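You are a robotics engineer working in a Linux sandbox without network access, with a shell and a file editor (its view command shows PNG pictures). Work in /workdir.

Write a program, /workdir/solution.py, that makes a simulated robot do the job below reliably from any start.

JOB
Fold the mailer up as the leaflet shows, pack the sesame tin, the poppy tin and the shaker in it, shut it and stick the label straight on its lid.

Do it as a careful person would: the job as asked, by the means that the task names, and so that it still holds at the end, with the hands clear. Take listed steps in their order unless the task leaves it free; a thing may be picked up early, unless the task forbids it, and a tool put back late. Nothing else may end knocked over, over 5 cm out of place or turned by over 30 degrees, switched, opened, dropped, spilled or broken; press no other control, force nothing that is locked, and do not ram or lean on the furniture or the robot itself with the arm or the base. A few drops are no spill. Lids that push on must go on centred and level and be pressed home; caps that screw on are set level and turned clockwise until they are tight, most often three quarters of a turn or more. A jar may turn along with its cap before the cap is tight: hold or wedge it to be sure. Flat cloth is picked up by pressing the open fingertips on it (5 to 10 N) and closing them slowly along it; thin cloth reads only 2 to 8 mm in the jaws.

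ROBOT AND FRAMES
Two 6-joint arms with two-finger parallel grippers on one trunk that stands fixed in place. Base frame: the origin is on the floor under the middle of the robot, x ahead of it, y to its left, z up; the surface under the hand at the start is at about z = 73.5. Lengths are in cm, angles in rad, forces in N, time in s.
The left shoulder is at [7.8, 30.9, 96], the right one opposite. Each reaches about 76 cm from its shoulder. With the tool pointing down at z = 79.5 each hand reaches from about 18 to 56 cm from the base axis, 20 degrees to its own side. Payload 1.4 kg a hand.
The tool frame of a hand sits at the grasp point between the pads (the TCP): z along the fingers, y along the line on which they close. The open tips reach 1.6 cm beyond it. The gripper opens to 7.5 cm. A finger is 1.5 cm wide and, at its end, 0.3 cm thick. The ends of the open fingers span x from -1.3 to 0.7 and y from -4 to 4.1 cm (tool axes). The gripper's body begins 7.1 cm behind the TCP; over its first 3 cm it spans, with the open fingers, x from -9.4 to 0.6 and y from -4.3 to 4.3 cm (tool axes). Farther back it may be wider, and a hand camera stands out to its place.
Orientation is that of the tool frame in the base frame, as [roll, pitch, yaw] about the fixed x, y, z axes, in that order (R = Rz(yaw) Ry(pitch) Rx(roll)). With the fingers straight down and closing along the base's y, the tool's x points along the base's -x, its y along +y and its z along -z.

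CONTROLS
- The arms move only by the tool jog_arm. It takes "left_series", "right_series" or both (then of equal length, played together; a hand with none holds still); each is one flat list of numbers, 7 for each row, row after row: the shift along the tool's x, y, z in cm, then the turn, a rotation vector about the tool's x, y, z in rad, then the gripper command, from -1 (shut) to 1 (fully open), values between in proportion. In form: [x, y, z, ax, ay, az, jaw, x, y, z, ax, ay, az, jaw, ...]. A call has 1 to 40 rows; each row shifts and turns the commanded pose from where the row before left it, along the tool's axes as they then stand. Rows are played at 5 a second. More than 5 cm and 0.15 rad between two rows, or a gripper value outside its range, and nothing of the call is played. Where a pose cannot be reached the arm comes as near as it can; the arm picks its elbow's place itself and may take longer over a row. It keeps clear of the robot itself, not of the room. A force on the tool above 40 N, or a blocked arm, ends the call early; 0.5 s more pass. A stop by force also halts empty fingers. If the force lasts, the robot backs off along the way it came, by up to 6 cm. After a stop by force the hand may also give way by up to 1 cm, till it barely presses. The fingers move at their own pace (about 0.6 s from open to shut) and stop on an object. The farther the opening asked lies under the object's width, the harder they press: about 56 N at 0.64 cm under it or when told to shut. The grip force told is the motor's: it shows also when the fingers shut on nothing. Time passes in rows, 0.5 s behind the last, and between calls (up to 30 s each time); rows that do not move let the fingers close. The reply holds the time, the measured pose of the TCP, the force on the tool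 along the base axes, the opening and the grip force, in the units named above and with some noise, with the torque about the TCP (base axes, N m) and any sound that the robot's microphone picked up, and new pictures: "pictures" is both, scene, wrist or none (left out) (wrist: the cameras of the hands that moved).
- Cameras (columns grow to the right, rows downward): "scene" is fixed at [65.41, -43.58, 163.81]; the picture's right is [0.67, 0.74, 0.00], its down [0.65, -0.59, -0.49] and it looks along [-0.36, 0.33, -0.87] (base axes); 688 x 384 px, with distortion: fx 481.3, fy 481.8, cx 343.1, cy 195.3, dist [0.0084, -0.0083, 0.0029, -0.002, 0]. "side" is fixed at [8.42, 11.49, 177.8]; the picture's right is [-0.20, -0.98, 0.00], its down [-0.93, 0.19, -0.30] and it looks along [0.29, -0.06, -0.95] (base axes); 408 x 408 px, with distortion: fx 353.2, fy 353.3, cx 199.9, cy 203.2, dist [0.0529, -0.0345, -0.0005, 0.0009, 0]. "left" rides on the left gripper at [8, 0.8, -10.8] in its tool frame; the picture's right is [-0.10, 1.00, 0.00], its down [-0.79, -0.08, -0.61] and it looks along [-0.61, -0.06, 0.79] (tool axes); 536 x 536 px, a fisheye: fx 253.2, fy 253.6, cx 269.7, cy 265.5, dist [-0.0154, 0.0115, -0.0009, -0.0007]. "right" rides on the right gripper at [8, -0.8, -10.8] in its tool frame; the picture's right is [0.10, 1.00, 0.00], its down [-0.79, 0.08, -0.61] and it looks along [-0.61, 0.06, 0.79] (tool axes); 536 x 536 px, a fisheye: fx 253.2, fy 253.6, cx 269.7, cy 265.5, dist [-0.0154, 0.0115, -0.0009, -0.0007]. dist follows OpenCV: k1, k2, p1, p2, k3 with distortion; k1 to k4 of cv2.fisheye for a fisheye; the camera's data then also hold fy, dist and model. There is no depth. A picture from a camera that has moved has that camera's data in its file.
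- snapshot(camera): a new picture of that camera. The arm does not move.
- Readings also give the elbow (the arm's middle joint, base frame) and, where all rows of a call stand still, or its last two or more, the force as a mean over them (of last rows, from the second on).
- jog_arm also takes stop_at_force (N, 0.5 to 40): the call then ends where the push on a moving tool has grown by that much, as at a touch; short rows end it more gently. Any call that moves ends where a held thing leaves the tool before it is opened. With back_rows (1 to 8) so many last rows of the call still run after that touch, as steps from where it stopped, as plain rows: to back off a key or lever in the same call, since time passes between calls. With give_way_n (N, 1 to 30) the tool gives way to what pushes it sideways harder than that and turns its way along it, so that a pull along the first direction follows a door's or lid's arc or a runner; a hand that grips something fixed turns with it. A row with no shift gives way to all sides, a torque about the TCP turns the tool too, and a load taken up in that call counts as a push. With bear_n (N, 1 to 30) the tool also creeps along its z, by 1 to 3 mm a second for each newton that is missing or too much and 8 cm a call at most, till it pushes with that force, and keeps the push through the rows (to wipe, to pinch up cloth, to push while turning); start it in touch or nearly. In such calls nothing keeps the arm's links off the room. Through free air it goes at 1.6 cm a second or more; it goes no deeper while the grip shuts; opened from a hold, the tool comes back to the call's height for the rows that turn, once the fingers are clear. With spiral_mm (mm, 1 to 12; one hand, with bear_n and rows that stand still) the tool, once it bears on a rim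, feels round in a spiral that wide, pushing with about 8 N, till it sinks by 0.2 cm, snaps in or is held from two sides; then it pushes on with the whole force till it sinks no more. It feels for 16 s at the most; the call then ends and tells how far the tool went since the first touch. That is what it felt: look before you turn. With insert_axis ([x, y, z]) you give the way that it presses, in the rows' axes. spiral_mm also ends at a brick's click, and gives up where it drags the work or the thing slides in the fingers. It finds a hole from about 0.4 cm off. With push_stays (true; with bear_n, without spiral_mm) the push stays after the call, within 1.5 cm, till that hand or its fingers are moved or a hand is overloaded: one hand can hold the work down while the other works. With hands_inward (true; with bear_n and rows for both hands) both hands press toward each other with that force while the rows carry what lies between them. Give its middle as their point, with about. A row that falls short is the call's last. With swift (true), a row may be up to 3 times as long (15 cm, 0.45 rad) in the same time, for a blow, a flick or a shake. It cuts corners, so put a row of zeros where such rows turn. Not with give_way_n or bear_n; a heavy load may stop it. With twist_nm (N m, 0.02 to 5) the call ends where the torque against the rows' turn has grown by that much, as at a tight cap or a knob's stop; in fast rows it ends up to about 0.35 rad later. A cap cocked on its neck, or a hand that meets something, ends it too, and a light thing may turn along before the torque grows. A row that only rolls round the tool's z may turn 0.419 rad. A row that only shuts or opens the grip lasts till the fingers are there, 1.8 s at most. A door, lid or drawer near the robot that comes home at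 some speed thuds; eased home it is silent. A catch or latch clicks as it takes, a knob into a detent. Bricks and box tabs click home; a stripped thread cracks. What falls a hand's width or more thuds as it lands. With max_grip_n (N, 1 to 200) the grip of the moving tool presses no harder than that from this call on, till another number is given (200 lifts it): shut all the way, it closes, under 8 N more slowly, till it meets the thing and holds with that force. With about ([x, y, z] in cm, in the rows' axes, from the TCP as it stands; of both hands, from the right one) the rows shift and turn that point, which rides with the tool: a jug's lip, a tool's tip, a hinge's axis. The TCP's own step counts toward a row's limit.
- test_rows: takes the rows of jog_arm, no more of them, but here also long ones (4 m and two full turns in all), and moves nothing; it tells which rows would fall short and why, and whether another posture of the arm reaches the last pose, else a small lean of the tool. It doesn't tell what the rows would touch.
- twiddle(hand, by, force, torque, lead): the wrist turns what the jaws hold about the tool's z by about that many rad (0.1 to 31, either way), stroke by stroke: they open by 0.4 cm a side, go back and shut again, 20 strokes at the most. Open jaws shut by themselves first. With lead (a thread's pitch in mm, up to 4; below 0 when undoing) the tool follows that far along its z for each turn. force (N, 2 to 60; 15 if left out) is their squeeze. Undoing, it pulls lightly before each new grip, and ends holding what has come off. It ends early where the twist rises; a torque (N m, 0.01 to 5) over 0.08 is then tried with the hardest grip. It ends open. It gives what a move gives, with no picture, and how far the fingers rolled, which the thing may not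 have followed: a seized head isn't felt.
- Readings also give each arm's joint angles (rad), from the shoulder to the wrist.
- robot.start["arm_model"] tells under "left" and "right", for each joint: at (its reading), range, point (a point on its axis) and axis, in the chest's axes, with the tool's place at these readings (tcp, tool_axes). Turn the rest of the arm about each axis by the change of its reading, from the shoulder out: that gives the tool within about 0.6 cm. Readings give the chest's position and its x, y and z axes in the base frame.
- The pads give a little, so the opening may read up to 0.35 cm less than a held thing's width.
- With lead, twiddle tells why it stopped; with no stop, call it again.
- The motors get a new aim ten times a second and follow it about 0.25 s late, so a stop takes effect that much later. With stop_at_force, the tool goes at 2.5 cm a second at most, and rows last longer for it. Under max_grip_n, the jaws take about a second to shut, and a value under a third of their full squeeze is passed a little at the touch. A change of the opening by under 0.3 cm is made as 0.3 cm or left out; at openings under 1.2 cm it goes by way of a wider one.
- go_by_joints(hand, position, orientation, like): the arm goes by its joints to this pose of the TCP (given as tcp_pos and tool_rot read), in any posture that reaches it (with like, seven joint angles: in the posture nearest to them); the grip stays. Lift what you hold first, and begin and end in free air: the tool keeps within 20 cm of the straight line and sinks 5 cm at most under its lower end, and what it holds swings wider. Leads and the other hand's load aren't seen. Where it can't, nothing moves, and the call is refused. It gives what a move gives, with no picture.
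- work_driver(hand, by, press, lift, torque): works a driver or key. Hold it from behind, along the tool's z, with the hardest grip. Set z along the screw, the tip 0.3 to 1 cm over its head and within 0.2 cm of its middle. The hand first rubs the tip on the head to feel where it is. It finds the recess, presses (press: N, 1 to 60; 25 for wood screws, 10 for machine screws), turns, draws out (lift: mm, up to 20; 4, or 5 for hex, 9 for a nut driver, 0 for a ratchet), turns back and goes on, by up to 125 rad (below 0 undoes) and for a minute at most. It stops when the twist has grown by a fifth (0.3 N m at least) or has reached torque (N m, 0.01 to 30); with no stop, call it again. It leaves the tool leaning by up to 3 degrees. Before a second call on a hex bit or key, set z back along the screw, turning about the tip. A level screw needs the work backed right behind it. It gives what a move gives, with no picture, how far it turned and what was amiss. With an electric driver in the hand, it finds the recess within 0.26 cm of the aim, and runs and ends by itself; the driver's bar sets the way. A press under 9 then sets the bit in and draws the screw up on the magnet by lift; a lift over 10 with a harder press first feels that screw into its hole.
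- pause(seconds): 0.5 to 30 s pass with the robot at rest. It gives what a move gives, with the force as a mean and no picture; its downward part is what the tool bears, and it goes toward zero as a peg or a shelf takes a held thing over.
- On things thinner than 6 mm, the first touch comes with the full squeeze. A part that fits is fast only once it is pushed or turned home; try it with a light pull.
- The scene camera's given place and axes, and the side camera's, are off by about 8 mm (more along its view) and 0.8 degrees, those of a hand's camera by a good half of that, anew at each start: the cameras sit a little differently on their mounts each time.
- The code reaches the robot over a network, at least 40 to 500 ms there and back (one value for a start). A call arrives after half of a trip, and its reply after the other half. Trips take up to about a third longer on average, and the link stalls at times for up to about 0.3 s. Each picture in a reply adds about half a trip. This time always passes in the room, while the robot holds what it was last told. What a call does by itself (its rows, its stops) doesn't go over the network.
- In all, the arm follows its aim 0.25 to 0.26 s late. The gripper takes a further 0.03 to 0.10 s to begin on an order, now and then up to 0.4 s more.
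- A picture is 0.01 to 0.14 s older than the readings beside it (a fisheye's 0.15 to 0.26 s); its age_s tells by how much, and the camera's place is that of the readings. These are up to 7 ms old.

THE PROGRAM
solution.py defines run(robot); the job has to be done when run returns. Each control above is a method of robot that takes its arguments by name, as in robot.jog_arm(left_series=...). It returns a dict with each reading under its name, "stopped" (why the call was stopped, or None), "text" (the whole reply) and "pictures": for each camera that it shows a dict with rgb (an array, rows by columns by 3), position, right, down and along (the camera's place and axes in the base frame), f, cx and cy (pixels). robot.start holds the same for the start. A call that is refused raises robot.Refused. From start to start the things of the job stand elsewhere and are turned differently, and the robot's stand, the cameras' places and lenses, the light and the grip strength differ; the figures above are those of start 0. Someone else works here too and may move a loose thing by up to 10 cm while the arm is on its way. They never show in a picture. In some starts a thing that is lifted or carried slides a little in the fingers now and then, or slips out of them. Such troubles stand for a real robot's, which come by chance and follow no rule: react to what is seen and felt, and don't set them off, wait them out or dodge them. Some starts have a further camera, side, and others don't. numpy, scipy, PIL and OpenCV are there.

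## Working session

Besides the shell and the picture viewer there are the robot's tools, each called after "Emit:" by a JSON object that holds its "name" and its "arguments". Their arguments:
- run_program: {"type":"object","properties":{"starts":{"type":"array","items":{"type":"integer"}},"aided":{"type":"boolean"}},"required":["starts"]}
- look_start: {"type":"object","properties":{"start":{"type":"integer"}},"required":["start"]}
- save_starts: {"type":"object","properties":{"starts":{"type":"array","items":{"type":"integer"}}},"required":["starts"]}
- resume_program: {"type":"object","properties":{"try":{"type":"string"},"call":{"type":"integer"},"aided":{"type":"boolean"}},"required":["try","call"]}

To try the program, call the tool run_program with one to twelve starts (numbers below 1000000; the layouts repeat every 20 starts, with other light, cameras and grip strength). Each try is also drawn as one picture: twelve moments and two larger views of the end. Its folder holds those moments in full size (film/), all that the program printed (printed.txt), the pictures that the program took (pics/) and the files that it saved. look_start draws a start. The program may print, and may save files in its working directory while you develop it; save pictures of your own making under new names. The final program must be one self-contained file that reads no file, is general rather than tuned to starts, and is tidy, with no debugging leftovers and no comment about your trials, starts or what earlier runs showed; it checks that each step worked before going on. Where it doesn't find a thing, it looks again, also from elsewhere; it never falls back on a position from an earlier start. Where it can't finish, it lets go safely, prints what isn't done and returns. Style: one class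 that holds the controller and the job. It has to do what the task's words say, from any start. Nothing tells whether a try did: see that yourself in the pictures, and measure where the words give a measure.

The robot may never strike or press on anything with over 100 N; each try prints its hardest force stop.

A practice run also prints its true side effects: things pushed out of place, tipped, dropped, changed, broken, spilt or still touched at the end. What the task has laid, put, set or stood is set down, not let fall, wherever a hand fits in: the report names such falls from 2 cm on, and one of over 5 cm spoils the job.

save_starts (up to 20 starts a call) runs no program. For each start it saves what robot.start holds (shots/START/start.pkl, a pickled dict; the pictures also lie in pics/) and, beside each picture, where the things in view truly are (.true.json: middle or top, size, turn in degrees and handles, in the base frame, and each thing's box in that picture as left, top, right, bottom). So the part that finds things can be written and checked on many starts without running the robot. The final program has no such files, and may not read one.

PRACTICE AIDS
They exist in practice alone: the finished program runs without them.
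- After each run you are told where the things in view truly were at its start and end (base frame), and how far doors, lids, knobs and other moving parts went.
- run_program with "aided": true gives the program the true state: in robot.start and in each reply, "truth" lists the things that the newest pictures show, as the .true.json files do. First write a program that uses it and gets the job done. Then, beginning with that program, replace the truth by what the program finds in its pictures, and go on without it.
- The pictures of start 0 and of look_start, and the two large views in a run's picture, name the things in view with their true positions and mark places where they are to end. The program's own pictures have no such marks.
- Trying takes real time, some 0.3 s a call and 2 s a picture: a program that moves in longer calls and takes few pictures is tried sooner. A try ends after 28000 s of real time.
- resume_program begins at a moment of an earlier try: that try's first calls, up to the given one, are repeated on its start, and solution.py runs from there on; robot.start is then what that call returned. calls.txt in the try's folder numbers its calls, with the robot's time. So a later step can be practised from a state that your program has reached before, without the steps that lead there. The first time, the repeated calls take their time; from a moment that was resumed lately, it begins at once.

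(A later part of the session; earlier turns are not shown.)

```bash
cd /workdir/dev; cat src/d_control.py harness.py
```

```text
def finger(width, side=1):
    """The tip of one finger in the tool's frame, with the jaws open by `width`."""
    return np.array([0, side * width / 2, TIP[2]])


def hinge(point, rotation):
    """The motion that turns about a point."""
    return pose(point - rotation @ point, rotation)


class MailerJob:
    """Controller and job. Steps are written for the left side; `self.side` mirrors them."""

    def __init__(self, robot):
        self.robot = robot
        self.reply = robot.start
        self.errors = dict.fromkeys(HANDS, ERROR_MEAN)
        self.command = {hand: self.reading(hand) for hand in HANDS}
        self.lag = dict.fromkeys(HANDS, np.zeros(6))
        self.goal, self.moves = {}, []
        self.rest_goals()
        self.side, self.frame = 1, on_table(0, 0)
        self.rehearsal = None
        self.attempt = 0
        self.shape, self.loose = dict(FLAT), ()
        self.scene_pose = None
        self.views = {}
        self.goods, self.label, self.leaflet, self.table = {}, None, None, None

    # ------------------------------------------------------------ readings

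    def reading(self, hand):
        rotation = Rotation.from_euler("xyz", self.reply[NAME[hand] + "_tool_rot"])
        return pose(self.reply[NAME[hand] + "_tcp_pos"], rotation.as_matrix())

    def true_pose(self, hand):
        """Where a tool truly is: its reading, with the arm's errors and its give under load."""
        joints = solve_arm(hand, self.reading(hand))[0]
        strain = solve_arm(hand, self.command[hand])[0] - joints - SAG
        give = FLEX * (strain - np.clip(strain, -STICTION, STICTION))
        return forward(hand, joints + joint_error(hand, joints, self.errors[hand]) - give)

    def opening(self, hand):
        return self.reply[NAME[hand * self.side] + "_width"]

    def angle(self, panel):
        return self.shape[panel if panel in self.shape else (panel, self.side)]

    def require(self, condition, trouble):
        if not condition and self.rehearsal is None:
            raise RuntimeError(trouble)

    # ------------------------------------------------------------ moving

    def rest_goals(self):
        """Drop all queued moves and take the hands' present poses as their goals."""
        for hand in HANDS:
            width = self.reply[NAME[hand] + "_width"]
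            if self.reply[NAME[hand] + "_grasp_force"] > 3:
                width = max(0, width - 1.5)
            self.goal[hand] = SimpleNamespace(tool=self.true_pose(hand), width=width,
                                              force=np.zeros(3), contact=TIP, speed=3)
        self.reached, self.moves = dict(self.goal), []

    def to(self, hand, point=None, rotation=None, width=None, force=(0, 0, 0), contact=None,
           speed=3, together=False):
        """Queue a move that brings the tool's `contact` point to `point`, pushing with `force`.

        What is left out stays as it was, but for the force. The speed is in cm per row.
        """
        hand *= self.side
        last, mirror = self.goal[hand], np.diag([1., self.side, 1])
        axes = self.frame[:3, :3] @ mirror
        contact = last.contact if contact is None else mirror @ contact
        rotation = last.tool[:3, :3] if rotation is None else axes @ rotation @ mirror
        point = apply(last.tool, contact) if point is None else axes @ point + self.frame[:3, 3]
        self.goal[hand] = SimpleNamespace(
            tool=pose(point - rotation @ contact, rotation), force=axes @ force, contact=contact,
            width=last.width if width is None else width, speed=speed)
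        if not together:
            self.moves.append({})
        self.moves[-1][hand] = self.goal[hand]

    def both(self, *arguments, **options):
        """Queue a move of the left hand and its mirror image for the right one."""
        for together in (False, True):
            self.to(LEFT, *arguments, together=together, **options)
            self.side = -self.side

    def wait(self, rows):
        self.moves += [{} for _ in range(rows)]

    def jaws(self, hand, width):
        self.wait(1)
        self.to(hand, width=width)
        self.wait(3)

    def take_rows(self, stride=1):
        """Cut the queued moves into rows, each with a goal for every hand that takes part."""
        hands = {hand for move in self.moves for hand in move} or HANDS
        now, rows = {hand: self.reached[hand] for hand in hands}, []
        for move in self.moves:
            count = 1
            for hand, end in move.items():
                start = now[hand]
                path = apply(end.tool, end.contact) - apply(start.tool, end.contact)
                turn = rotvec(start.tool[:3, :3].T @ end.tool[:3, :3])
                count = max(count, np.linalg.norm(path) / end.speed, np.linalg.norm(turn) / .12,
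                            np.linalg.norm(end.force - start.force) / 7,
                            abs(end.width - start.width) / 2.5)
            for share in np.linspace(0, 1, int(np.ceil(count / stride - 1e-6)) + 1)[1:]:
                rows.append({**now, **{hand: SimpleNamespace(
                    tool=blend(now[hand].tool, end.tool, share, end.contact), contact=end.contact,
                    width=now[hand].width * (1 - share) + end.width * share,
                    force=now[hand].force * (1 - share) + end.force * share)
                    for hand, end in move.items()}})
            now.update(move)
        self.moves = []
        return rows

    def joint_commands(self, hand, goals, shift=np.eye(4)):
        """True joint angles for goals, and what the soft, offset joints must be told for them."""
        tools = shift @ np.array([goal.tool for goal in goals])
        joints, room = solve_arm(hand, tools)
        points = apply(tools, [goal.contact for goal in goals])
        load = torques(hand, *links(hand, joints)[:2], points,
                       np.array([goal.force for goal in goals]) @ shift[:3, :3].T)
        offset = load / STIFFNESS * (1 + FLEX) + SAG - joint_error(hand, joints, self.errors[hand])
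        return joints, joints + offset, room

    def encode(self, hand, goals):
        """The rows of jog_arm for a hand's goals."""
        joints, commands, _ = self.joint_commands(hand, [self.reached[hand]] + goals)
        series = []
        for goal, step, command in zip(goals, np.diff(joints, axis=0), commands[1:]):
            self.lag[hand] = np.clip(self.lag[hand] + 1.5 * step, -STICTION, STICTION)
            command = np.clip(command + .7 * self.lag[hand], JOINT_RANGE[0] + .02, JOINT_RANGE[1] - .02)
            target = forward(hand, command)
            change = np.linalg.solve(self.command[hand], target)
            series.append([*change[:3, 3], *rotvec(change[:3, :3]), min(1, goal.width / 3.75 - 1)])
            self.command[hand], self.reached[hand] = target, goal
        return np.round(series, 5)

    def send(self, series, **options):
        swift = any(np.linalg.norm(rows[:, :3], axis=1).max() > 4.99
                    or np.linalg.norm(rows[:, 3:6], axis=1).max() > .149 for rows in series.values())
        self.reply = self.robot.jog_arm(
            **{NAME[hand] + "_series": rows.ravel().tolist() for hand, rows in series.items()},
            **options, **({"swift": True} if swift else {}))

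    def play(self, pictures="none", **options):
        """Carry out the queued moves."""
        if self.rehearsal is not None:
            self.rehearsal.rows += self.take_rows(stride=4)
            self.note_card()
            self.reached = dict(self.goal)
            return
        rows = self.take_rows()
        while rows:
            batch = rows[:40]
            self.send({hand: self.encode(hand, [row[hand] for row in batch]) for hand in batch[0]},
                      pictures=pictures if len(rows) <= 40 else "none", **options)
            text, done = self.reply["text"], len(batch)
            if "left the tool" in text:
                # Card that yields in the jaws is reported like this; the move goes on.
                done = max(1, min(len(rows), int(re.search(r"in row (\d+)", text)[1])) - 1)
                self.command = {hand: self.reading(hand) for hand in HANDS}
                rows = [{**self.goal, **row} for row in rows]
            elif self.reply["stopped"] or "out of reach" in text:
                trouble = self.reply["stopped"] or "a pose was out of reach"
                self.regain_command()
                raise RuntimeError(trouble)
            rows = rows[done:]

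    def regain_command(self):
        """Learn the commanded poses anew: a stop sets them to the measured ones."""
        for hand in HANDS * 3:
            if not self.reply["stopped"]:
                jaw = min(1, self.reached[hand].width / 3.75 - 1)
                rows = np.array([[0, 0, step, 0, 0, 0, jaw] for step in (-.5, -.5, -.5, .5, .5, .5)])
                self.send({hand: rows}, stop_at_force=.5)
        self.command = {hand: self.reading(hand) for hand in HANDS}
        self.rest_goals()

    def let_go(self):
        """Stop pushing, open the jaws and draw both hands back along their fingers and up."""
        self.rest_goals()
        side, frame, self.side, self.frame = self.side, self.frame, 1, np.eye(4)
        for hand in HANDS:
            self.to(hand, width=min(7.5, self.opening(hand) + 2), together=hand == RIGHT)
        self.wait(3)
        for hand in HANDS:
            point = apply(self.goal[hand].tool, -4 * Z)
            self.to(hand, [max(point[0], 27), point[1], min(point[2], TABLE + 24)])
        self.play(max_grip_n=200)
        self.side, self.frame = side, frame

    # ------------------------------------------------------------ looking

    def photograph(self):
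        """Finish the queued moves and take pictures with both hands and the scene camera."""
        self.moves.append(dict(self.goal))
        self.wait(2)
        self.play(pictures="both")
        if self.rehearsal is not None:
            return
        self.views = {}
        for name, picture in self.reply["pictures"].items():
            if name in NAME.values():
                hand = LEFT if name == "left" else RIGHT
                view = self.views[hand] = make_view(picture)
                view.mount = np.linalg.solve(self.reading(hand), view.pose)
                view.pose = self.true_pose(hand) @ camera_mount(view.mount, self.errors[hand])
            elif name == "scene":
                view = self.views[name] = make_view(picture)
                view.pose = view.pose if self.scene_pose is None else self.scene_pose

    def place(self):
        return np.array([self.shape[key] for key in PLACE])

    def set_place(self, place):
        self.shape = {**self.shape, **dict(zip(PLACE, place))}
        self.frame = on_table(*place)

    def stand_back(self, height=14):
        """Queue the move to where both hands see the whole mailer."""
        x, y, _ = self.place()
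        self.frame = on_table(np.clip(x - 3, 33, 42), np.clip(y, -6, 16))
        self.both([0, 20, height], aim(0, np.interp(x, [30, 42], [-3, 20])), 7, contact=TIP)
        self.set_place(self.place())

    def search_blank(self, views):
        """The flat blank's shape, with no idea of its place beforehand."""
        spread = dict(x=4, y=4, yaw=12)
        fits = []
        for y in (-12, 0, 12):
            for yaw in (-35, 0, 35):
                guess = search_shape(views, {**FLAT, "x": 32, "y": y, "yaw": yaw}, spread)
                fits.append((coverage(views, guess), guess))
        return max(fits, key=lambda fit: fit[0])[1]

    def fit_loosely(self, view, shape):
        """Fit the flat blank in all six degrees of freedom, for a camera that isn't calibrated."""
        guess = search_shape([view], shape, dict(x=1.5, y=1.5, yaw=5))
        fit = refine_shape([view], guess, dict(x=3, y=3, yaw=8, z=1, roll=2, tilt=2), shape)
        return fit.shape if fit.points > 60 and fit.share > .75 else None

    def survey(self):
        """Look at the table from many poses; calibrate the arms on the blank; find all things."""
        self.set_place((32, 0, 0))
        self.stand_back(17)
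        self.photograph()
        shape = self.search_blank([self.views[hand] for hand in HANDS])
        self.frame = on_table(np.clip(shape["x"], 32, 34.5), np.clip(shape["y"], -3, 3))
        shots, views = [], []
        for point, heading, pitch, lean in (
                ((0, 13, 12), 0, -22, 0), ((3, 13, 13), 0, 5, -35), ((9, 15, 14), 0, 32, 0),
                ((9, 14, 13), 80, -30, 0), ((14, 25, 14), 0, 12, 0), ((3, 24, 15), -20, 0, 15),
                ((6, 13, 13), -90, 0, 0), ((3, 13, 12), -90, 32, 0), ((1, 20, 15), 0, 0, 0)):
            self.both(point, aim(heading, pitch, lean), 7)
            self.photograph()
            for hand in HANDS:
                view = self.views[hand]
                views.append(view)
                seen = self.fit_loosely(view, shape)
                joints = solve_arm(hand, self.reading(hand))[0]
                view.hand, view.joints = hand, joints
                if seen:
                    index = match_outline(view, seen, 3)[0]
                    index = index[np.linspace(0, len(index) - 1, 16).astype(int)]
                    shots.append(SimpleNamespace(
                        hand=hand, joints=joints, load=gravity(hand, joints), mount=view.mount,
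                        view=view, points=RIM[index] + CARD * Z,
                        pixels=project(view, rim_points(seen, view.pose[:3, 3])[index])))
        self.require(all(sum(shot.hand == hand for shot in shots) >= 5 for hand in HANDS),
                     "the blank wasn't seen well enough")
        errors, place, misfit = calibrate(shots, shape)
        self.require(np.percentile(misfit, 80) < 2.5, "the pictures of the blank disagree")
        self.errors = errors
        self.set_place(place)
        self.rest_goals()
        for view in views:
            error = errors[view.hand]
            bent = view.joints + joint_error(view.hand, view.joints, error)
            view.pose = forward(view.hand, bent) @ camera_mount(view.mount, error)
        scene = self.views["scene"]
        seen = self.fit_loosely(scene, self.shape)
        if seen:
            self.scene_pose = panel_frames(self.shape)[0] @ np.linalg.solve(panel_frames(seen)[0], scene.pose)
        self.table = map_table(views)
        self.leaflet = find_leaflet(self.table)
        self.find_goods([view for view in views if view.hand == LEFT], GOODS)
        self.find_feeder([view for view in views if view.hand == RIGHT])
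        self.require(len(self.goods) == len(GOODS) and self.label is not None, "not all things were found")

    def find_goods(self, views, names):
        """Update the places of containers on the table; give the names of those that were seen."""
        seen = []
        for name in names:
            score, x, y = max(find_container(view, name, (16, 82, -30, 64)) for view in views)
            if score > .5:
                self.goods[name] = np.array([x, y])
                seen.append(name)
        return seen

    def find_feeder(self, views):
        """Update the place of the label on its feeder; tell whether it was seen."""
        found = [find_label(view, (16, 76, -58, 10), FEEDER[1, 2]) for view in views]
        found = [label for label in found if label]
        if found:
            self.label = np.array(min(found)[1:])
        return bool(found)

    def measure(self, spread, guesses=({},)):
        """Fit the mailer's place and the creases named in `spread` to the newest pictures."""
        views = [view for name, view in self.views.items() if name in HANDS or self.scene_pose is not None]
        spread = {"x": 2.5, "y": 2.5, "yaw": 8, **spread}
        fits = []
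        for guess in guesses:
            expected = {**self.shape, **guess}
            for start in (expected, search_shape(views, expected, spread)):
                fit = refine_shape(views, start, spread, expected)
                fits.append((coverage(views, fit.shape) - 30 * len(fits), fit))
        return max(fits, key=lambda fit: fit[0])[1]

    def confirm(self, follow=False):
        """Check that the mailer lies where it was; with `follow`, take up its small shifts."""
        self.photograph()
        if self.rehearsal is None:
            fit = self.measure({})
            place = np.array([fit.shape[key] for key in PLACE])
            moved = np.linalg.norm((place - self.place()) * [1, 1, .15])
            if fit.points > 60 and fit.share > .6:
                if follow or moved > 1.5:
                    self.set_place(place)
                self.require(moved < (3 if follow else 1.5), "the mailer has moved")

    def look(self, changed=None, likely=True):
        """Stand back and measure the mailer. `changed` holds crease angles that are hoped for."""
        changed = changed or {}
        spread = {**dict.fromkeys(self.loose, 4), **dict.fromkeys(changed, 15)}
        halfway = {key: (self.shape[key] + angle) / 2 for key, angle in changed.items()}
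        guesses = [changed, halfway, {}][::1 if likely else -1] if changed else [{}]
        for height in (14, 18, 16):
            self.stand_back(height)
            self.photograph()
            fit = self.measure(spread, guesses)
            if fit.points > 80 and fit.share > .7:
                self.shape = fit.shape
                self.set_place(self.place())
                self.find_goods([self.views[LEFT]], list(self.goods))
                return
            x, y, yaw = self.place()
            guesses = [{**guess, "x": x + dx, "y": y + dy, "yaw": yaw + turn} for guess in guesses[:3]
                       for dx, dy, turn in ((0, 0, 0), (0, 0, 30), (0, 0, -30), (7, 0, 0), (-7, 0, 0))]
        raise RuntimeError("the mailer wasn't recognised")

    # ------------------------------------------------------------ planning

    def rehearse(self, action, *arguments):
        """Go through an action in thought; give the hands' goals and the card's outlines."""
        saved = dict(self.goal), dict(self.reached), self.moves, dict(self.shape), self.frame, self.side
        script = self.rehearsal = SimpleNamespace(rows=[], card=[], frame=self.frame)
        self.moves = []
        self.stand_back()
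        self.reached, self.moves, self.frame = dict(self.goal), [], script.frame
        action(*arguments)
        self.play()
        self.goal, self.reached, self.moves, self.shape, self.frame, self.side = saved
        self.rehearsal = None
        return script

    def note_card(self, motion=np.eye(4)):
        """In a rehearsal, record where the card is by now."""
        if self.rehearsal is not None:
            self.rehearsal.card.append(apply(motion, rim_points(self.shape)[::3]))

    def margins(self, script, shift=np.eye(4)):
        """What a rehearsed action, shifted, has to spare (cm) toward each limit; and its sweep."""
        balls = [(apply(shift, np.concatenate(script.card)), 0.)]
        spare = []
        for hand in HANDS:
            goals = [row[hand] for row in script.rows if hand in row]
            if goals:
                joints, commands, room = self.joint_commands(hand, goals, shift)
                widths = np.array([goal.width for goal in goals])
                balls.append(arm_balls(hand, joints, widths))
                centres, radii = arm_balls(hand, commands, widths)
                room = np.minimum(room, solve_arm(hand, forward(hand, commands))[1])
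                spare += [15 * room.min(), min((box_distance(centres, box) - radii).min() for box in TRUNK)]
        to_feeder = np.linalg.inv(on_table(*self.label))
        to_board = np.linalg.inv(self.leaflet @ pose(rotation=ry(LEAFLET_LEAN)))
        board = np.array([[0, -LEAFLET_HALF, -20], [30, LEAFLET_HALF, 30]])
        for centres, radii in balls:
            spare += [(box_distance(apply(to_feeder, centres), FEEDER) - radii).min() - .5,
                      (box_distance(apply(to_board, centres), board) - radii).min() + .5]
        return np.array(spare), balls

    def crowding(self, script, shift=np.eye(4)):
        """Zero if a rehearsed action has 2 cm to spare everywhere, else the more the tighter it is."""
        return np.sum(np.maximum(2 - self.margins(script, shift)[0], 0) ** 2)

    def best_place(self, script, usual):
        """The place near the usual one where the mailer leaves most room for an action."""
        def cost(place):
            shift = on_table(*place) @ np.linalg.inv(script.frame)
            edge = apply(on_table(*place), [[[-DEPTH - 1, v, 0] for v in (-WIDTH, WIDTH)]])
            return (self.crowding(script, shift) + .004 * np.sum(((place - usual) * [1, .7, .4]) ** 2)
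                    + 2 * (1 - is_bare(self.table, edge).max()))

        best = np.array(usual, float)
        lowest = cost(best)
        steps = [sign * np.array(step) for sign in (1, -1)
                 for step in ((1, 0, 0), (0, 1, 0), (0, 0, 3), (0, 1, 3), (0, 1, -3), (1, 1, 0), (1, -1, 0))]
        for stride in (4, 2, 1, .5):
            while True:
                value, index = min((cost(best + stride * step), index) for index, step in enumerate(steps))
                if value > lowest - .01:
                    break
                best, lowest = best + stride * steps[index], value
        return lowest, self.place() if cost(self.place()) < lowest + 1 else best



# ======== practice harness ========
import pickle,time,traceback,base64,zlib
np.set_printoptions(precision=1,suppress=True,linewidth=220)
TN={'front':'front wall','back':'back wall','lid':'lid','flap':'tuck flap',**{(k,s):NAME[s]+' '+n for s in HANDS for k,n in(('front ear',)*2,('back ear',)*2,('outer','outer wall'),('top','wall top'),('inner','inner wall'),('wing','lid wing'))}}
SH={k:''.join(w[0] for w in n.split()).upper() for k,n in TN.items()}
class Dev(MailerJob):
    def __init__(s,robot):
        super().__init__(robot);s.n=0;s.k=0;s.tr={};s._f=open('log.txt','w');s._keep=[];s._mem={};s._t=time.time()
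        s.note(robot.start)
    def log(s,*a): print(*a,file=s._f,flush=True)
    def note(s,r):
        A={}
        for t in r.get('truth') or []:
            if t['name']=='mailer': A['M']=(*t['centre'][:2],(t['yaw']+270)%360-180,t['tilt'])
            elif 'now' in t: A[''.join(w[0] for w in t['name'].split()[1:]).upper()]=int(round(t['now']))
            elif 'centre' in t: A[t['name'].replace(' ','')[:6]]=(*t['centre'],*([t['yaw']+90] if 'label' in t['name'] else []),t['tilt'])
        o=[f'{k}={v}'.replace(' ','').replace('.0,',',').replace('.0)',')') for k,v in sorted(A.items()) if np.max(abs(np.subtract(s.tr.get('_'+k,0),v)))>(1.5 if np.isscalar(v) else .15) and not s.tr.update({'_'+k:v})];s.tr.update(A);s.fresh=set(A);return o
    def send(s,series,**k):
        super().send(series,**k);s.n+=1;r=s.reply
        tag=[f.name for f in traceback.extract_stack() if f.name not in('send','play','photograph')][-1]
        extra=[l.replace('out of reach, approached as far as the arm can','SHORT')[:110] for l in r['text'].split('\n') if l and not l.startswith(('left_','right_','chest','time','stops so')) and 'allow' not in l]
        o=[]
        for h in series:
            g=s.reached[h];I=np.linalg.inv(s.frame);p=apply(I@s.true_pose(h),g.contact);o+=[NAME[h][0],p,'e',p-apply(I@g.tool,g.contact),'w',round(r[NAME[h]+'_width'],1)]
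        s.log(s.n,tag,*(['!!']+extra if extra else []),*o,*s.note(r))
    def photograph(s):
        super().photograph()
        if s.rehearsal is None: s._keep.append(dict(n=s.n,shape=dict(s.shape),tr=dict(s.tr),fresh=s.fresh,pose={k:v.pose for k,v in s.views.items()},cmd=dict(s.command),reply={**s.reply,'pictures':{k:{**p,'rgb':cv2.imencode('.jpg',p['rgb'],[1,97])[1]} for k,p in s.reply['pictures'].items()}}))
    def measure(s,spread,guesses=({},)):
        f=super().measure(spread,guesses);s._keep[-1].update(fit=f.shape,spread=spread,guesses=guesses);p=np.array([f.shape[k] for k in PLACE])
        s.log('  SEE',f.points,round(f.share,2),p,*(['err',p-s.tr['M'][:3]] if 'M' in s.fresh else []),*[f"{SH.get(k,k)}={f.shape[k]:.0f}~{f.doubt[k]:.0f}/{s.tr.get(SH.get(k),'')}{'' if SH.get(k) in s.fresh else '?'}" for k in spread]);return f
    def best_place(s,script,usual):
        c,p=super().best_place(script,usual);s.log('  PLACE',p,round(c,1),np.minimum(9,s.margins(script,on_table(*p)@np.linalg.inv(script.frame))[0]));return c,p
    def survey(s):
        super().survey();s.log('  CAL',s.errors[1],s.errors[-1]);s.log('  FOUND',s.place(),*s.goods.values(),s.label,s.leaflet[:2,3],round(bearing(s.leaflet[:,0])),s.scene_pose is not None,'TRUE',*[s.tr.get(k,())[:n] for k,n in(('M',3),('sesame',2),('poppyt',2),('shaker',2),('label',4))])
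    def guarded(s,what,action,*a):
        def act(*a):
            try: action(*a);s.play()
            except RuntimeError as e: s.log('  FAIL',what,e);raise
        return super().guarded(what,act,*a)
    def run(s):
        try:
            S=s.steps()
            while s.k<min(len(S),UNTIL):
                step,*a=S[s.k];s._mem[s.n]=pickle.dumps({k:v for k,v in s.__dict__.items() if k[0]!='_' and k not in('robot','reply','views')})
                s.log('==',s.k,a[0] if a else step.__name__,'call',s.n,'t',round(s.reply['time']),round(time.time()-s._t));step(*a);s.k+=1
            s.log('== END',s.n,round(s.reply['time']),round(time.time()-s._t))
        except RuntimeError as e: s.log('== GAVE UP',e)
        except Exception: s.log('== CRASH',traceback.format_exc()[-1500:])
        finally: pickle.dump(s._keep,open('keep.pkl','wb'));pickle.dump(s._mem,open('mem.pkl','wb'))
def run(robot):
    d=Dev(robot)
    if RESUME: d.__dict__.update(pickle.loads(zlib.decompress(base64.b64decode(RESUME))))
    d.run()
RESUME=None;UNTIL=99
```

```bash
cd /workdir/dev; cat src/e_job.py | head -420
```

```text
    def make_room(self, usual, action, *arguments):
        """Bring the mailer to where an action has room, and clear the containers out of its way."""
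        side = self.side
        for _ in range(3):
            script = self.rehearse(action, *arguments)
            place = self.best_place(script, usual)[1]
            balls = self.margins(script, on_table(*place) @ np.linalg.inv(script.frame))[1]
            there, self.side = np.allclose(place, self.place()), 1
            if not there:
                path = self.best_path(place)
                balls += self.margins(self.rehearse(self.carry, path))[1]
            swept = cKDTree(np.concatenate([centres[centres[..., 2] - radii < TABLE + 4.5][:, :2]
                                            for centres, radii in balls]))
            for name in sorted(self.goods, key=lambda name: -self.goods[name][1]):
                if swept.query(self.goods[name])[0] < 5:
                    self.set_aside(name, swept)
            if not there:
                self.carry(path)
                self.look()
            self.side = side
            if there:
                return

    def stage(self, what, action, usual, hoped, side=1, felt=False):
        """Repeat an action till the creases in `hoped` {crease: (usual angle, least)} are folded.

        With `felt`, the action's own checks have to pass as well.
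        """
        for self.attempt in range(ATTEMPTS):
            self.side = side
            passed = self.guarded(what, self.make_room, usual, action) and self.guarded(what, action)
            self.side = 1
            self.look({crease: angle for crease, (angle, _) in hoped.items()}, passed)
            if (passed or not felt) and all(self.shape[key] >= least for key, (_, least) in hoped.items()):
                return
        raise RuntimeError(f"could not {what}")

    def guarded(self, what, action, *arguments):
        """Do an action and tell whether it went through; if not, let go."""
        try:
            action(*arguments)
            self.play()
        except RuntimeError as trouble:
            print(f"While trying to {what}: {trouble}")
            self.let_go()
            return False
        return True

    # ------------------------------------------------------------ moving the mailer

    def best_path(self, place):
        """Places along which the mailer gets to another one with most room."""
        start = self.place()
        shares = np.linspace(0, 1, int(np.linalg.norm((place - start) * [1, 1, .45]) / 2.5) + 2)[1:]
        paths = [start + (place - start) * shares[:, None] ** np.array(delays)
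                 for delays in ((1, 1, 1), (2, 1, 1), (1, 1, 2), (2, .7, 2), (1, .7, 3), (3, .7, 1))]
        return min(paths, key=lambda path: round(self.crowding(self.rehearse(self.carry, path)), 1))

    def carry(self, path):
        """Take the mailer along the table, in the way that its state allows."""
        if self.shape["lid"] > 70:
            self.turn_box(path)
        elif self.shape["front"] > 70:
            self.hold_front(-2.5, 0)
            for stop in path:
                self.set_place(stop)
                self.to(RIGHT, [-DEPTH, -2.5, 3.2], aim(90, 25), speed=1)
                self.note_card()
            self.release_front(-2.5)
        else:
            self.slide_blank(path)

    def slide_blank(self, path):
        """Two fingertips press on the blank and push it along the table."""
        x, _, yaw = self.place()
        farthest = 9 if max(self.shape["back ear", hand] for hand in HANDS) < 10 else 2
        spots = {hand: np.array([np.clip((30 - x + 12.5 * hand * sin(yaw)) / cos(yaw), -1, farthest),
                                 12.5 * hand, CARD]) for hand in HANDS}

        def fingertips(offset, push=0, before=np.eye(4), speed=3):
            for hand, spot in spots.items():
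                way = spot - apply(before, spot)
                self.to(hand, spot + offset, aim(-60 * hand - self.shape["yaw"], 12), 0, contact=TIP,
                        force=push * (.5 * way / max(np.linalg.norm(way), .5) - Z), speed=speed,
                        together=hand == RIGHT)

        fingertips(11 * Z)
        fingertips(2.5 * Z)
        self.confirm()
        fingertips(0, speed=.6)
        fingertips(0, 5)
        for stop in path:
            before = np.linalg.inv(on_table(*stop)) @ self.frame
            self.set_place(stop)
            fingertips(0, 5, before, .8)
            self.note_card()
        fingertips(0, 1)
        fingertips(11 * Z)

    def turn_box(self, path):
        grip, spot = ry(-12) @ aim(-90, 30), np.array([0, 11.4, 3])
        self.both([0, 14, 10], grip, 6, contact=TIP)
        self.both(spot + 2 * Y)
        self.both(spot, force=-4 * Y, speed=.7)
        for stop in path:
            self.set_place(stop)
            self.both(spot, grip, force=-4 * Y, speed=1)
            self.note_card()
        self.both(spot + 2 * Y)
        self.both([-3, 15, 10])

    def hold_front(self, v, push, pitch=25, height=3):
        """The right hand pinches the standing front wall and presses the box on the table."""
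        spot, grip = np.array([-DEPTH, v, height]), aim(90, pitch)
        self.to(RIGHT, [-7, -14, 11], grip, 4.5, contact=TIP)
        self.to(RIGHT, spot - 6 * grip[:, 2])
        self.confirm()
        self.to(RIGHT, spot, speed=2)
        self.jaws(RIGHT, 0)
        self.to(RIGHT, force=-push * Z)
        self.play()
        self.require(self.opening(RIGHT) > .1, "the front wall was missed")

    def release_front(self, v):
        self.to(RIGHT)
        self.jaws(RIGHT, 3)
        self.to(RIGHT, [-DEPTH, v - 2, 9.5])
        self.to(RIGHT, [-6, -17, 13], aim(50, 15))

    # ------------------------------------------------------------ folding the tray
    # Card springs back to about half the angle it was bent to, so creases are folded too far.

    def fold_back_ear(self):
        """One hand pins the blank; the other lifts the ear by its edge and lays it right over."""
        crease, reach, pin = np.array([8, EAR, 0]), 5.32, np.array([8, -5, CARD])
        edge = crease + reach * Y
        self.to(RIGHT, pin + 10 * Z, aim(0, 10, 15), 0, contact=TIP)
        self.to(LEFT, edge + Y + 8 * Z, aim(0, 0, -8), 4, contact=finger(4), together=True)
        self.to(RIGHT, pin + 2 * Z)
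        self.to(LEFT, edge + Y + 2 * Z, together=True)
        self.confirm()
        self.to(RIGHT, pin, speed=.6)
        self.to(RIGHT, force=-16 * Z)
        if self.angle("back ear") < 14:
            push = 8 + min(self.attempt, 3)
            self.to(LEFT, edge + .8 * Y, speed=.5)
            self.to(LEFT, force=-3 * Z)
            self.to(LEFT, edge, force=-3 * Z - 2 * Y, speed=.4)
            self.to(LEFT, force=-5 * Z - push * Y)
            self.to(RIGHT, force=-16 * Z + .3 * push * Y, together=True)
            self.play()
            self.to(LEFT, force=-2 * Z - push * Y)
            self.to(LEFT, force=-push * Y)
            for share in np.linspace(0, 1, 19)[1:]:
                turn = rx(46 * (.6 * share + .4 * share ** 2))
                self.to(LEFT, crease + reach * turn @ Y, force=turn @ [0, push * (.3 * share - 1), .7 + share])
            self.to(LEFT, crease + (reach + .7) * turn @ Y)
            self.to(RIGHT, force=-16 * Z, together=True)
            self.to(LEFT, edge + 1.5 * Y + 3 * Z)
            self.play()

        def under_ear(angle):
            return crease + CARD * Z + rx(angle) @ [0, reach - 1.3, -.3]

        self.to(LEFT, edge + .8 * Y + .2 * Z, aim(0, 3, -28), 3, contact=finger(3))
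        self.to(LEFT, edge - .6 * Y + .3 * Z, speed=1)
        for angle in range(20, 180, 20):
            self.to(LEFT, under_ear(angle), aim(0, 3, np.interp(angle, [20, 100], [-28, -12])),
                    force=2 * rx(angle) @ Z)
        self.to(LEFT, under_ear(180), force=-2 * Z)
        self.to(LEFT, force=-6 * Z)
        self.wait(5)
        for angle in (150, 120, 90, 70):
            self.to(LEFT, under_ear(angle) + .3 * Z)
        self.to(LEFT, crease + 3 * Y + 9 * Z)
        self.to(RIGHT)
        self.to(RIGHT, pin + 10 * Z)

    def raise_walls(self):
        """Twist the back wall up by its ear, tip the base up by it, and bend the front wall over."""
        home, back = self.place(), np.array([DEPTH, 0, CARD / 2])
        start, spot = self.shape["back"], np.array([8.45, EAR, 2.44])

        def twist(angle, up=0, **options):
            # The hand needs more room toward the trunk as it tilts, and the lid leaves it more.
            if angle > start:
                self.set_place(home + max(0, 34 - home[0]) * np.clip(angle / 35 - .4, 0, 1) * X)
            else:
                self.set_place(home)
            self.to(LEFT, apply(hinge(back, ry(-angle)), spot) + up * Z, aim(0, angle + 2 * up - 21),
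                    contact=TIP, **options)

        self.to(LEFT, apply(hinge(back, ry(-start)), spot) + [-1, 0, 9], aim(0, start - 5), 4, contact=TIP)
        twist(start, 5)
        self.confirm()
        twist(start)
        self.jaws(LEFT, 0)
        self.play()
        self.require(self.opening(LEFT) > .1, "the back ear was missed")
        for angle in np.linspace(start, 80, 6)[1:]:
            twist(angle, force=-angle / 12 * Z)
        self.wait(25)
        for angle in (60, 45, 30, 15, 0):
            twist(angle)
        twist(0, force=-2 * Z)
        tilt = 39
        self.photograph()
        if self.rehearsal is None:
            self.shape = self.measure({"tilt": 10}, [{"tilt": tilt, "back": 0}]).shape
            self.set_place(self.place())
            tilt = self.shape["tilt"]
            self.require(25 < tilt < 60, "the base didn't tip up")

        def edge(tip):
            return apply(hinge(back, ry(tip)), [-11.4, 2.5, CARD / 2])

        def bend(tip, angle, **options):
            crease = apply(hinge(back, ry(tip)), [-DEPTH, 2.5, CARD / 2])
            self.to(RIGHT, crease + 3.6 * ry(angle) @ -X, ry(angle - 90) @ aim(90, 35), contact=TIP, **options)

        self.to(RIGHT, [-4, -14, 18], aim(60, 25), 6, contact=finger(6))
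        self.to(RIGHT, edge(tilt) + [-1.2, 0, 2.5], aim(90, 35))
        self.to(RIGHT, edge(tilt) + [-1.2, 0, -2.2], speed=2)
        for tip in np.linspace(tilt, 72, 4):
            self.to(RIGHT, edge(tip) - 2.2 * Z, speed=1.2)
        self.wait(2)
        self.to(RIGHT, edge(72) + [.3, 0, -2.3], width=0, contact=TIP)
        self.wait(3)
        self.play()
        self.require(self.opening(RIGHT) > .1, "the front wall was missed")
        self.jaws(LEFT, 3)
        self.to(LEFT, [10, 11, 9], aim(0, -8))
        self.to(LEFT, [9, 24, 14], aim(0, 10))
        bend(85, 95, force=[2, 0, -7])
        bend(97, 105, force=[4, 0, -10])
        self.wait(24)
        for tip, angle in ((70, 88), (45, 85), (22, 85)):
            bend(tip, angle)
        bend(0, 88, force=-3 * Z)
        bend(0, 110, force=-8 * Z)
        self.wait(5)
        bend(0, 80)
        self.jaws(RIGHT, 4.5)
        self.to(RIGHT, [-6.5, 0, 9.5])
        self.to(RIGHT, [-4, -15, 13], aim(50, 15))

    def crease_front(self):
        """One hand rolls the front wall down onto the base and the other presses it nearly flat."""
        crease, grip = np.array([-DEPTH, 0, CARD / 2]), aim(90, 35)

        def bend(angle, radius=3.6, **options):
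            self.to(RIGHT, crease + 2.5 * Y - radius * ry(angle) @ X, ry(angle - 90) @ grip,
                    contact=TIP, **options)

        def press(angle, push=0, slant=0, gap=0):
            self.to(LEFT, crease + ry(angle) @ [-4.3, 9, -.35 - gap], aim(-25, 14, -13), 0,
                    force=-push * ry(-slant) @ Z, contact=TIP, speed=2)

        over = crease + [-4.6 * cos(self.shape["front"]), 2.5, 9]
        self.to(RIGHT, over - 4 * Y, grip, 5, contact=TIP)
        self.confirm()
        self.to(RIGHT, over - 6.2 * Z, speed=2)
        self.wait(1)
        bend(85, width=0)
        self.wait(3)
        self.confirm(follow=True)
        self.require(self.opening(RIGHT) > .1, "the front wall was missed")
        for angle in (90, 110, 125, 139):
            bend(angle, force=-angle / 14 * Z)
        press(135, gap=5)
        press(135, gap=1)
        press(135)
        press(137, 14, 18)
        bend(139, force=-2 * Z, together=True)
        self.play()
        press(143, 18, 15)
        bend(139, width=2.5, together=True)
        self.wait(1)
        bend(132, 7.5)
        self.to(RIGHT, [-3, -8, 12], aim(90, 25))
        press(152, 24, 10)
        self.wait(15)
        press(135, 10, 20)
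        press(115, 5, 30)
        press(95, gap=.5)
        press(85, gap=2)
        self.to(LEFT, [-8, 15, 10], aim(-45, 15))

    def sweep_front_ear(self):
        """The outer finger swings the ear in, and the jaws squeeze it against the front wall."""
        def go(point, width, **options):
            self.to(LEFT, point, aim(-90, 38), width, contact=finger(width), **options)

        def behind_ear(angle):
            return np.array([-DEPTH, EAR, 3]) + rz(-angle) @ [-.6, 3.6, 0]

        go(behind_ear(-35) + 7 * Z, 0)
        go(behind_ear(-35), 0)
        for angle in (0, 25, 50, 75, 100, 120):
            go(behind_ear(angle), max(0, behind_ear(angle)[0] + 6.6), force=rz(-angle) @ X, speed=1.2)
        go([-3.2, 7.4, 3], 2.8, speed=1)
        go([-5.4, 7, 3], 0)
        self.wait(4)
        self.play()
        self.require(.38 < self.opening(LEFT) < 1, "a front ear didn't fold")

    def fold_front_ears(self):
        self.hold_front(-5, 3)
        self.confirm(follow=True)
        self.sweep_front_ear()
        self.to(LEFT, force=-3 * Z)
        self.jaws(RIGHT, 3)
        self.to(RIGHT, [-DEPTH, -8, 9])
        self.side = -self.side
        self.sweep_front_ear()
        self.wait(10)
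        for self.side in HANDS:
            self.to(LEFT, [-3.3, 9, 3], width=5.5, contact=TIP)
            self.wait(2)
            self.to(LEFT, [-3.5, 12.5, 3.5])
            self.to(LEFT, [-4, 16, 11])

    def lift_side_flap(self):
        """Rock the box onto the flap, which then stays off the table enough for a fingertip."""
        crease, spot = np.array([0, WIDTH, 0]), np.array([-DEPTH, 5, 2.6])
        self.side = -self.side
        self.hold_front(-spot[1], 0, 5, spot[2])
        self.side = -self.side
        top = 47 + 3 * self.attempt
        for share in (1, 2, 3, 2, 1, 0):
            rock = hinge(crease, rx(-top * share / 3))
            self.to(LEFT, apply(rock, spot), rock[:3, :3] @ aim(-90, 5), force=-2 * Z)
            self.wait(12 * (share == 3))
            self.note_card(self.frame @ rock @ np.linalg.inv(self.frame))
        self.jaws(LEFT, 3)
        self.to(LEFT, spot + 7 * Z)

    def roll_side_wall(self):
        """Raise the side flap, roll it over the ears and push its tabs into their slots."""
        if self.shape["top", -self.side] > 60:
            self.to(RIGHT, [-1, -10.5, 10], aim(0, 30), 4, contact=TIP)
            self.confirm()
            self.to(RIGHT, [0, -10.5, 3], speed=2)
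            self.jaws(RIGHT, 0)
            self.to(RIGHT, force=-8 * Z)
        else:
            self.stand_back_wall_up()
        self.confirm(follow=True)
        self.require(self.opening(RIGHT) > .1, "the box wasn't held")

        def inner_finger(point, width, lean, pitch=30, **options):
            self.to(LEFT, point, aim(0, pitch, -lean), width, contact=finger(width, -1), **options)

        def outer_finger(v, height, width, lean, **options):
            self.to(LEFT, [0, v, height], aim(0, 30, -lean), width, contact=finger(width), **options)

        foot, top = np.array([0, WIDTH, CARD / 2]), np.array([0, WIDTH, 5.93])
        inner_finger(foot + 19 * rx(42) @ Y, 0, 22, 10)
        inner_finger(foot + 13.3 * rx(7) @ Y, 0, 22, 10)
        inner_finger(foot + 11.2 * rx(8) @ Y, 0, 28, 10, speed=1)
        for angle in (20, 35, 50, 65, 80, 88):
            inner_finger(foot + np.interp(angle, [10, 65], [11, 9.2]) * rx(angle) @ Y,
                         np.interp(angle, [40, 80], [0, 6.5]), np.interp(angle, [10, 50], [28, 45]),
                         np.interp(angle, [10, 50], [10, 30]), force=-angle / 50 * Y, speed=1.2)
        self.wait(3)
        for angle in range(15, 91, 15):
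            turn = rx(86 + angle)
            inner_finger(top + 3.4 * turn @ Y, 6.5, 45, force=(1.5 + angle / 90) * turn @ Z, speed=.8)
        outer_finger(11.2, 3.3, 4.8, 40)
        for height, width, lean in ((3.1, 3.8, 28), (2.6, 3.4, 14), (1.9, 3.2, 0)):
            outer_finger(11.1, height, width, lean, force=-Z)
        self.wait(3)
        outer_finger(11, 1.9, 1.6, 0)
        self.to(LEFT, [0, 10.5, 1.9], width=0, contact=TIP)
        self.wait(2)
        self.play()
        clicks = self.reply["text"].count("click")
        self.wait(2)
        self.to(LEFT, [0, 10.5, 1], force=-18 * Z, speed=.2)
        self.wait(2)
        self.play(max_grip_n=6)
        clicks += self.reply["text"].count("click")
        self.to(LEFT)
        self.jaws(LEFT, 3)
        self.to(LEFT, [-1, 10.5, 10])
        self.play(max_grip_n=200)
        self.require(clicks, "the tabs didn't click")
        self.to(RIGHT)
        self.jaws(RIGHT, 3)
        self.to(RIGHT, [-1, -10.5, 10], aim(0, 35))

    def stand_back_wall_up(self):
        """The right hand pinches its back ear and holds the back wall upright by it."""
        back, start = np.array([DEPTH, 0, CARD / 2]), self.shape["back"]
        spot = np.array([7.85, -EAR, 2.54])
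        self.to(RIGHT, apply(hinge(back, ry(-start)), spot) + [-1, 0, 7], aim(0, start - 26), 4, contact=TIP)
        self.confirm()
        for angle in np.linspace(start, 88, 5):
            self.to(RIGHT, apply(hinge(back, ry(-angle)), spot), aim(0, angle - 34),
                    force=(start - angle) / 6 * Z)
            if angle == start:
                self.jaws(RIGHT, 0)
        self.shape["back"] = 88

    # ------------------------------------------------------------ the containers

    def reach_for(self, spot, grip):
        self.frame = on_table(*spot)
        self.to(LEFT, 11 * Z, grip, 7.5, contact=-.4 * X)
        self.to(LEFT, 2.1 * Z, speed=2)

    def best_grip(self, name, spot, pitches):
        """The left hand's orientation that has most room at a container's spot, with its cost."""
        card = cKDTree(rim_points(self.shape))
        options = []
        for pitch in pitches:
            for turn in (0, 20, -20, 40, -40):
                grip = aim(bearing(spot - shoulder(LEFT)[:2]) + turn, pitch)
                script = self.rehearse(self.reach_for, spot, grip)
                centres, radii = self.margins(script)[1][1]
```

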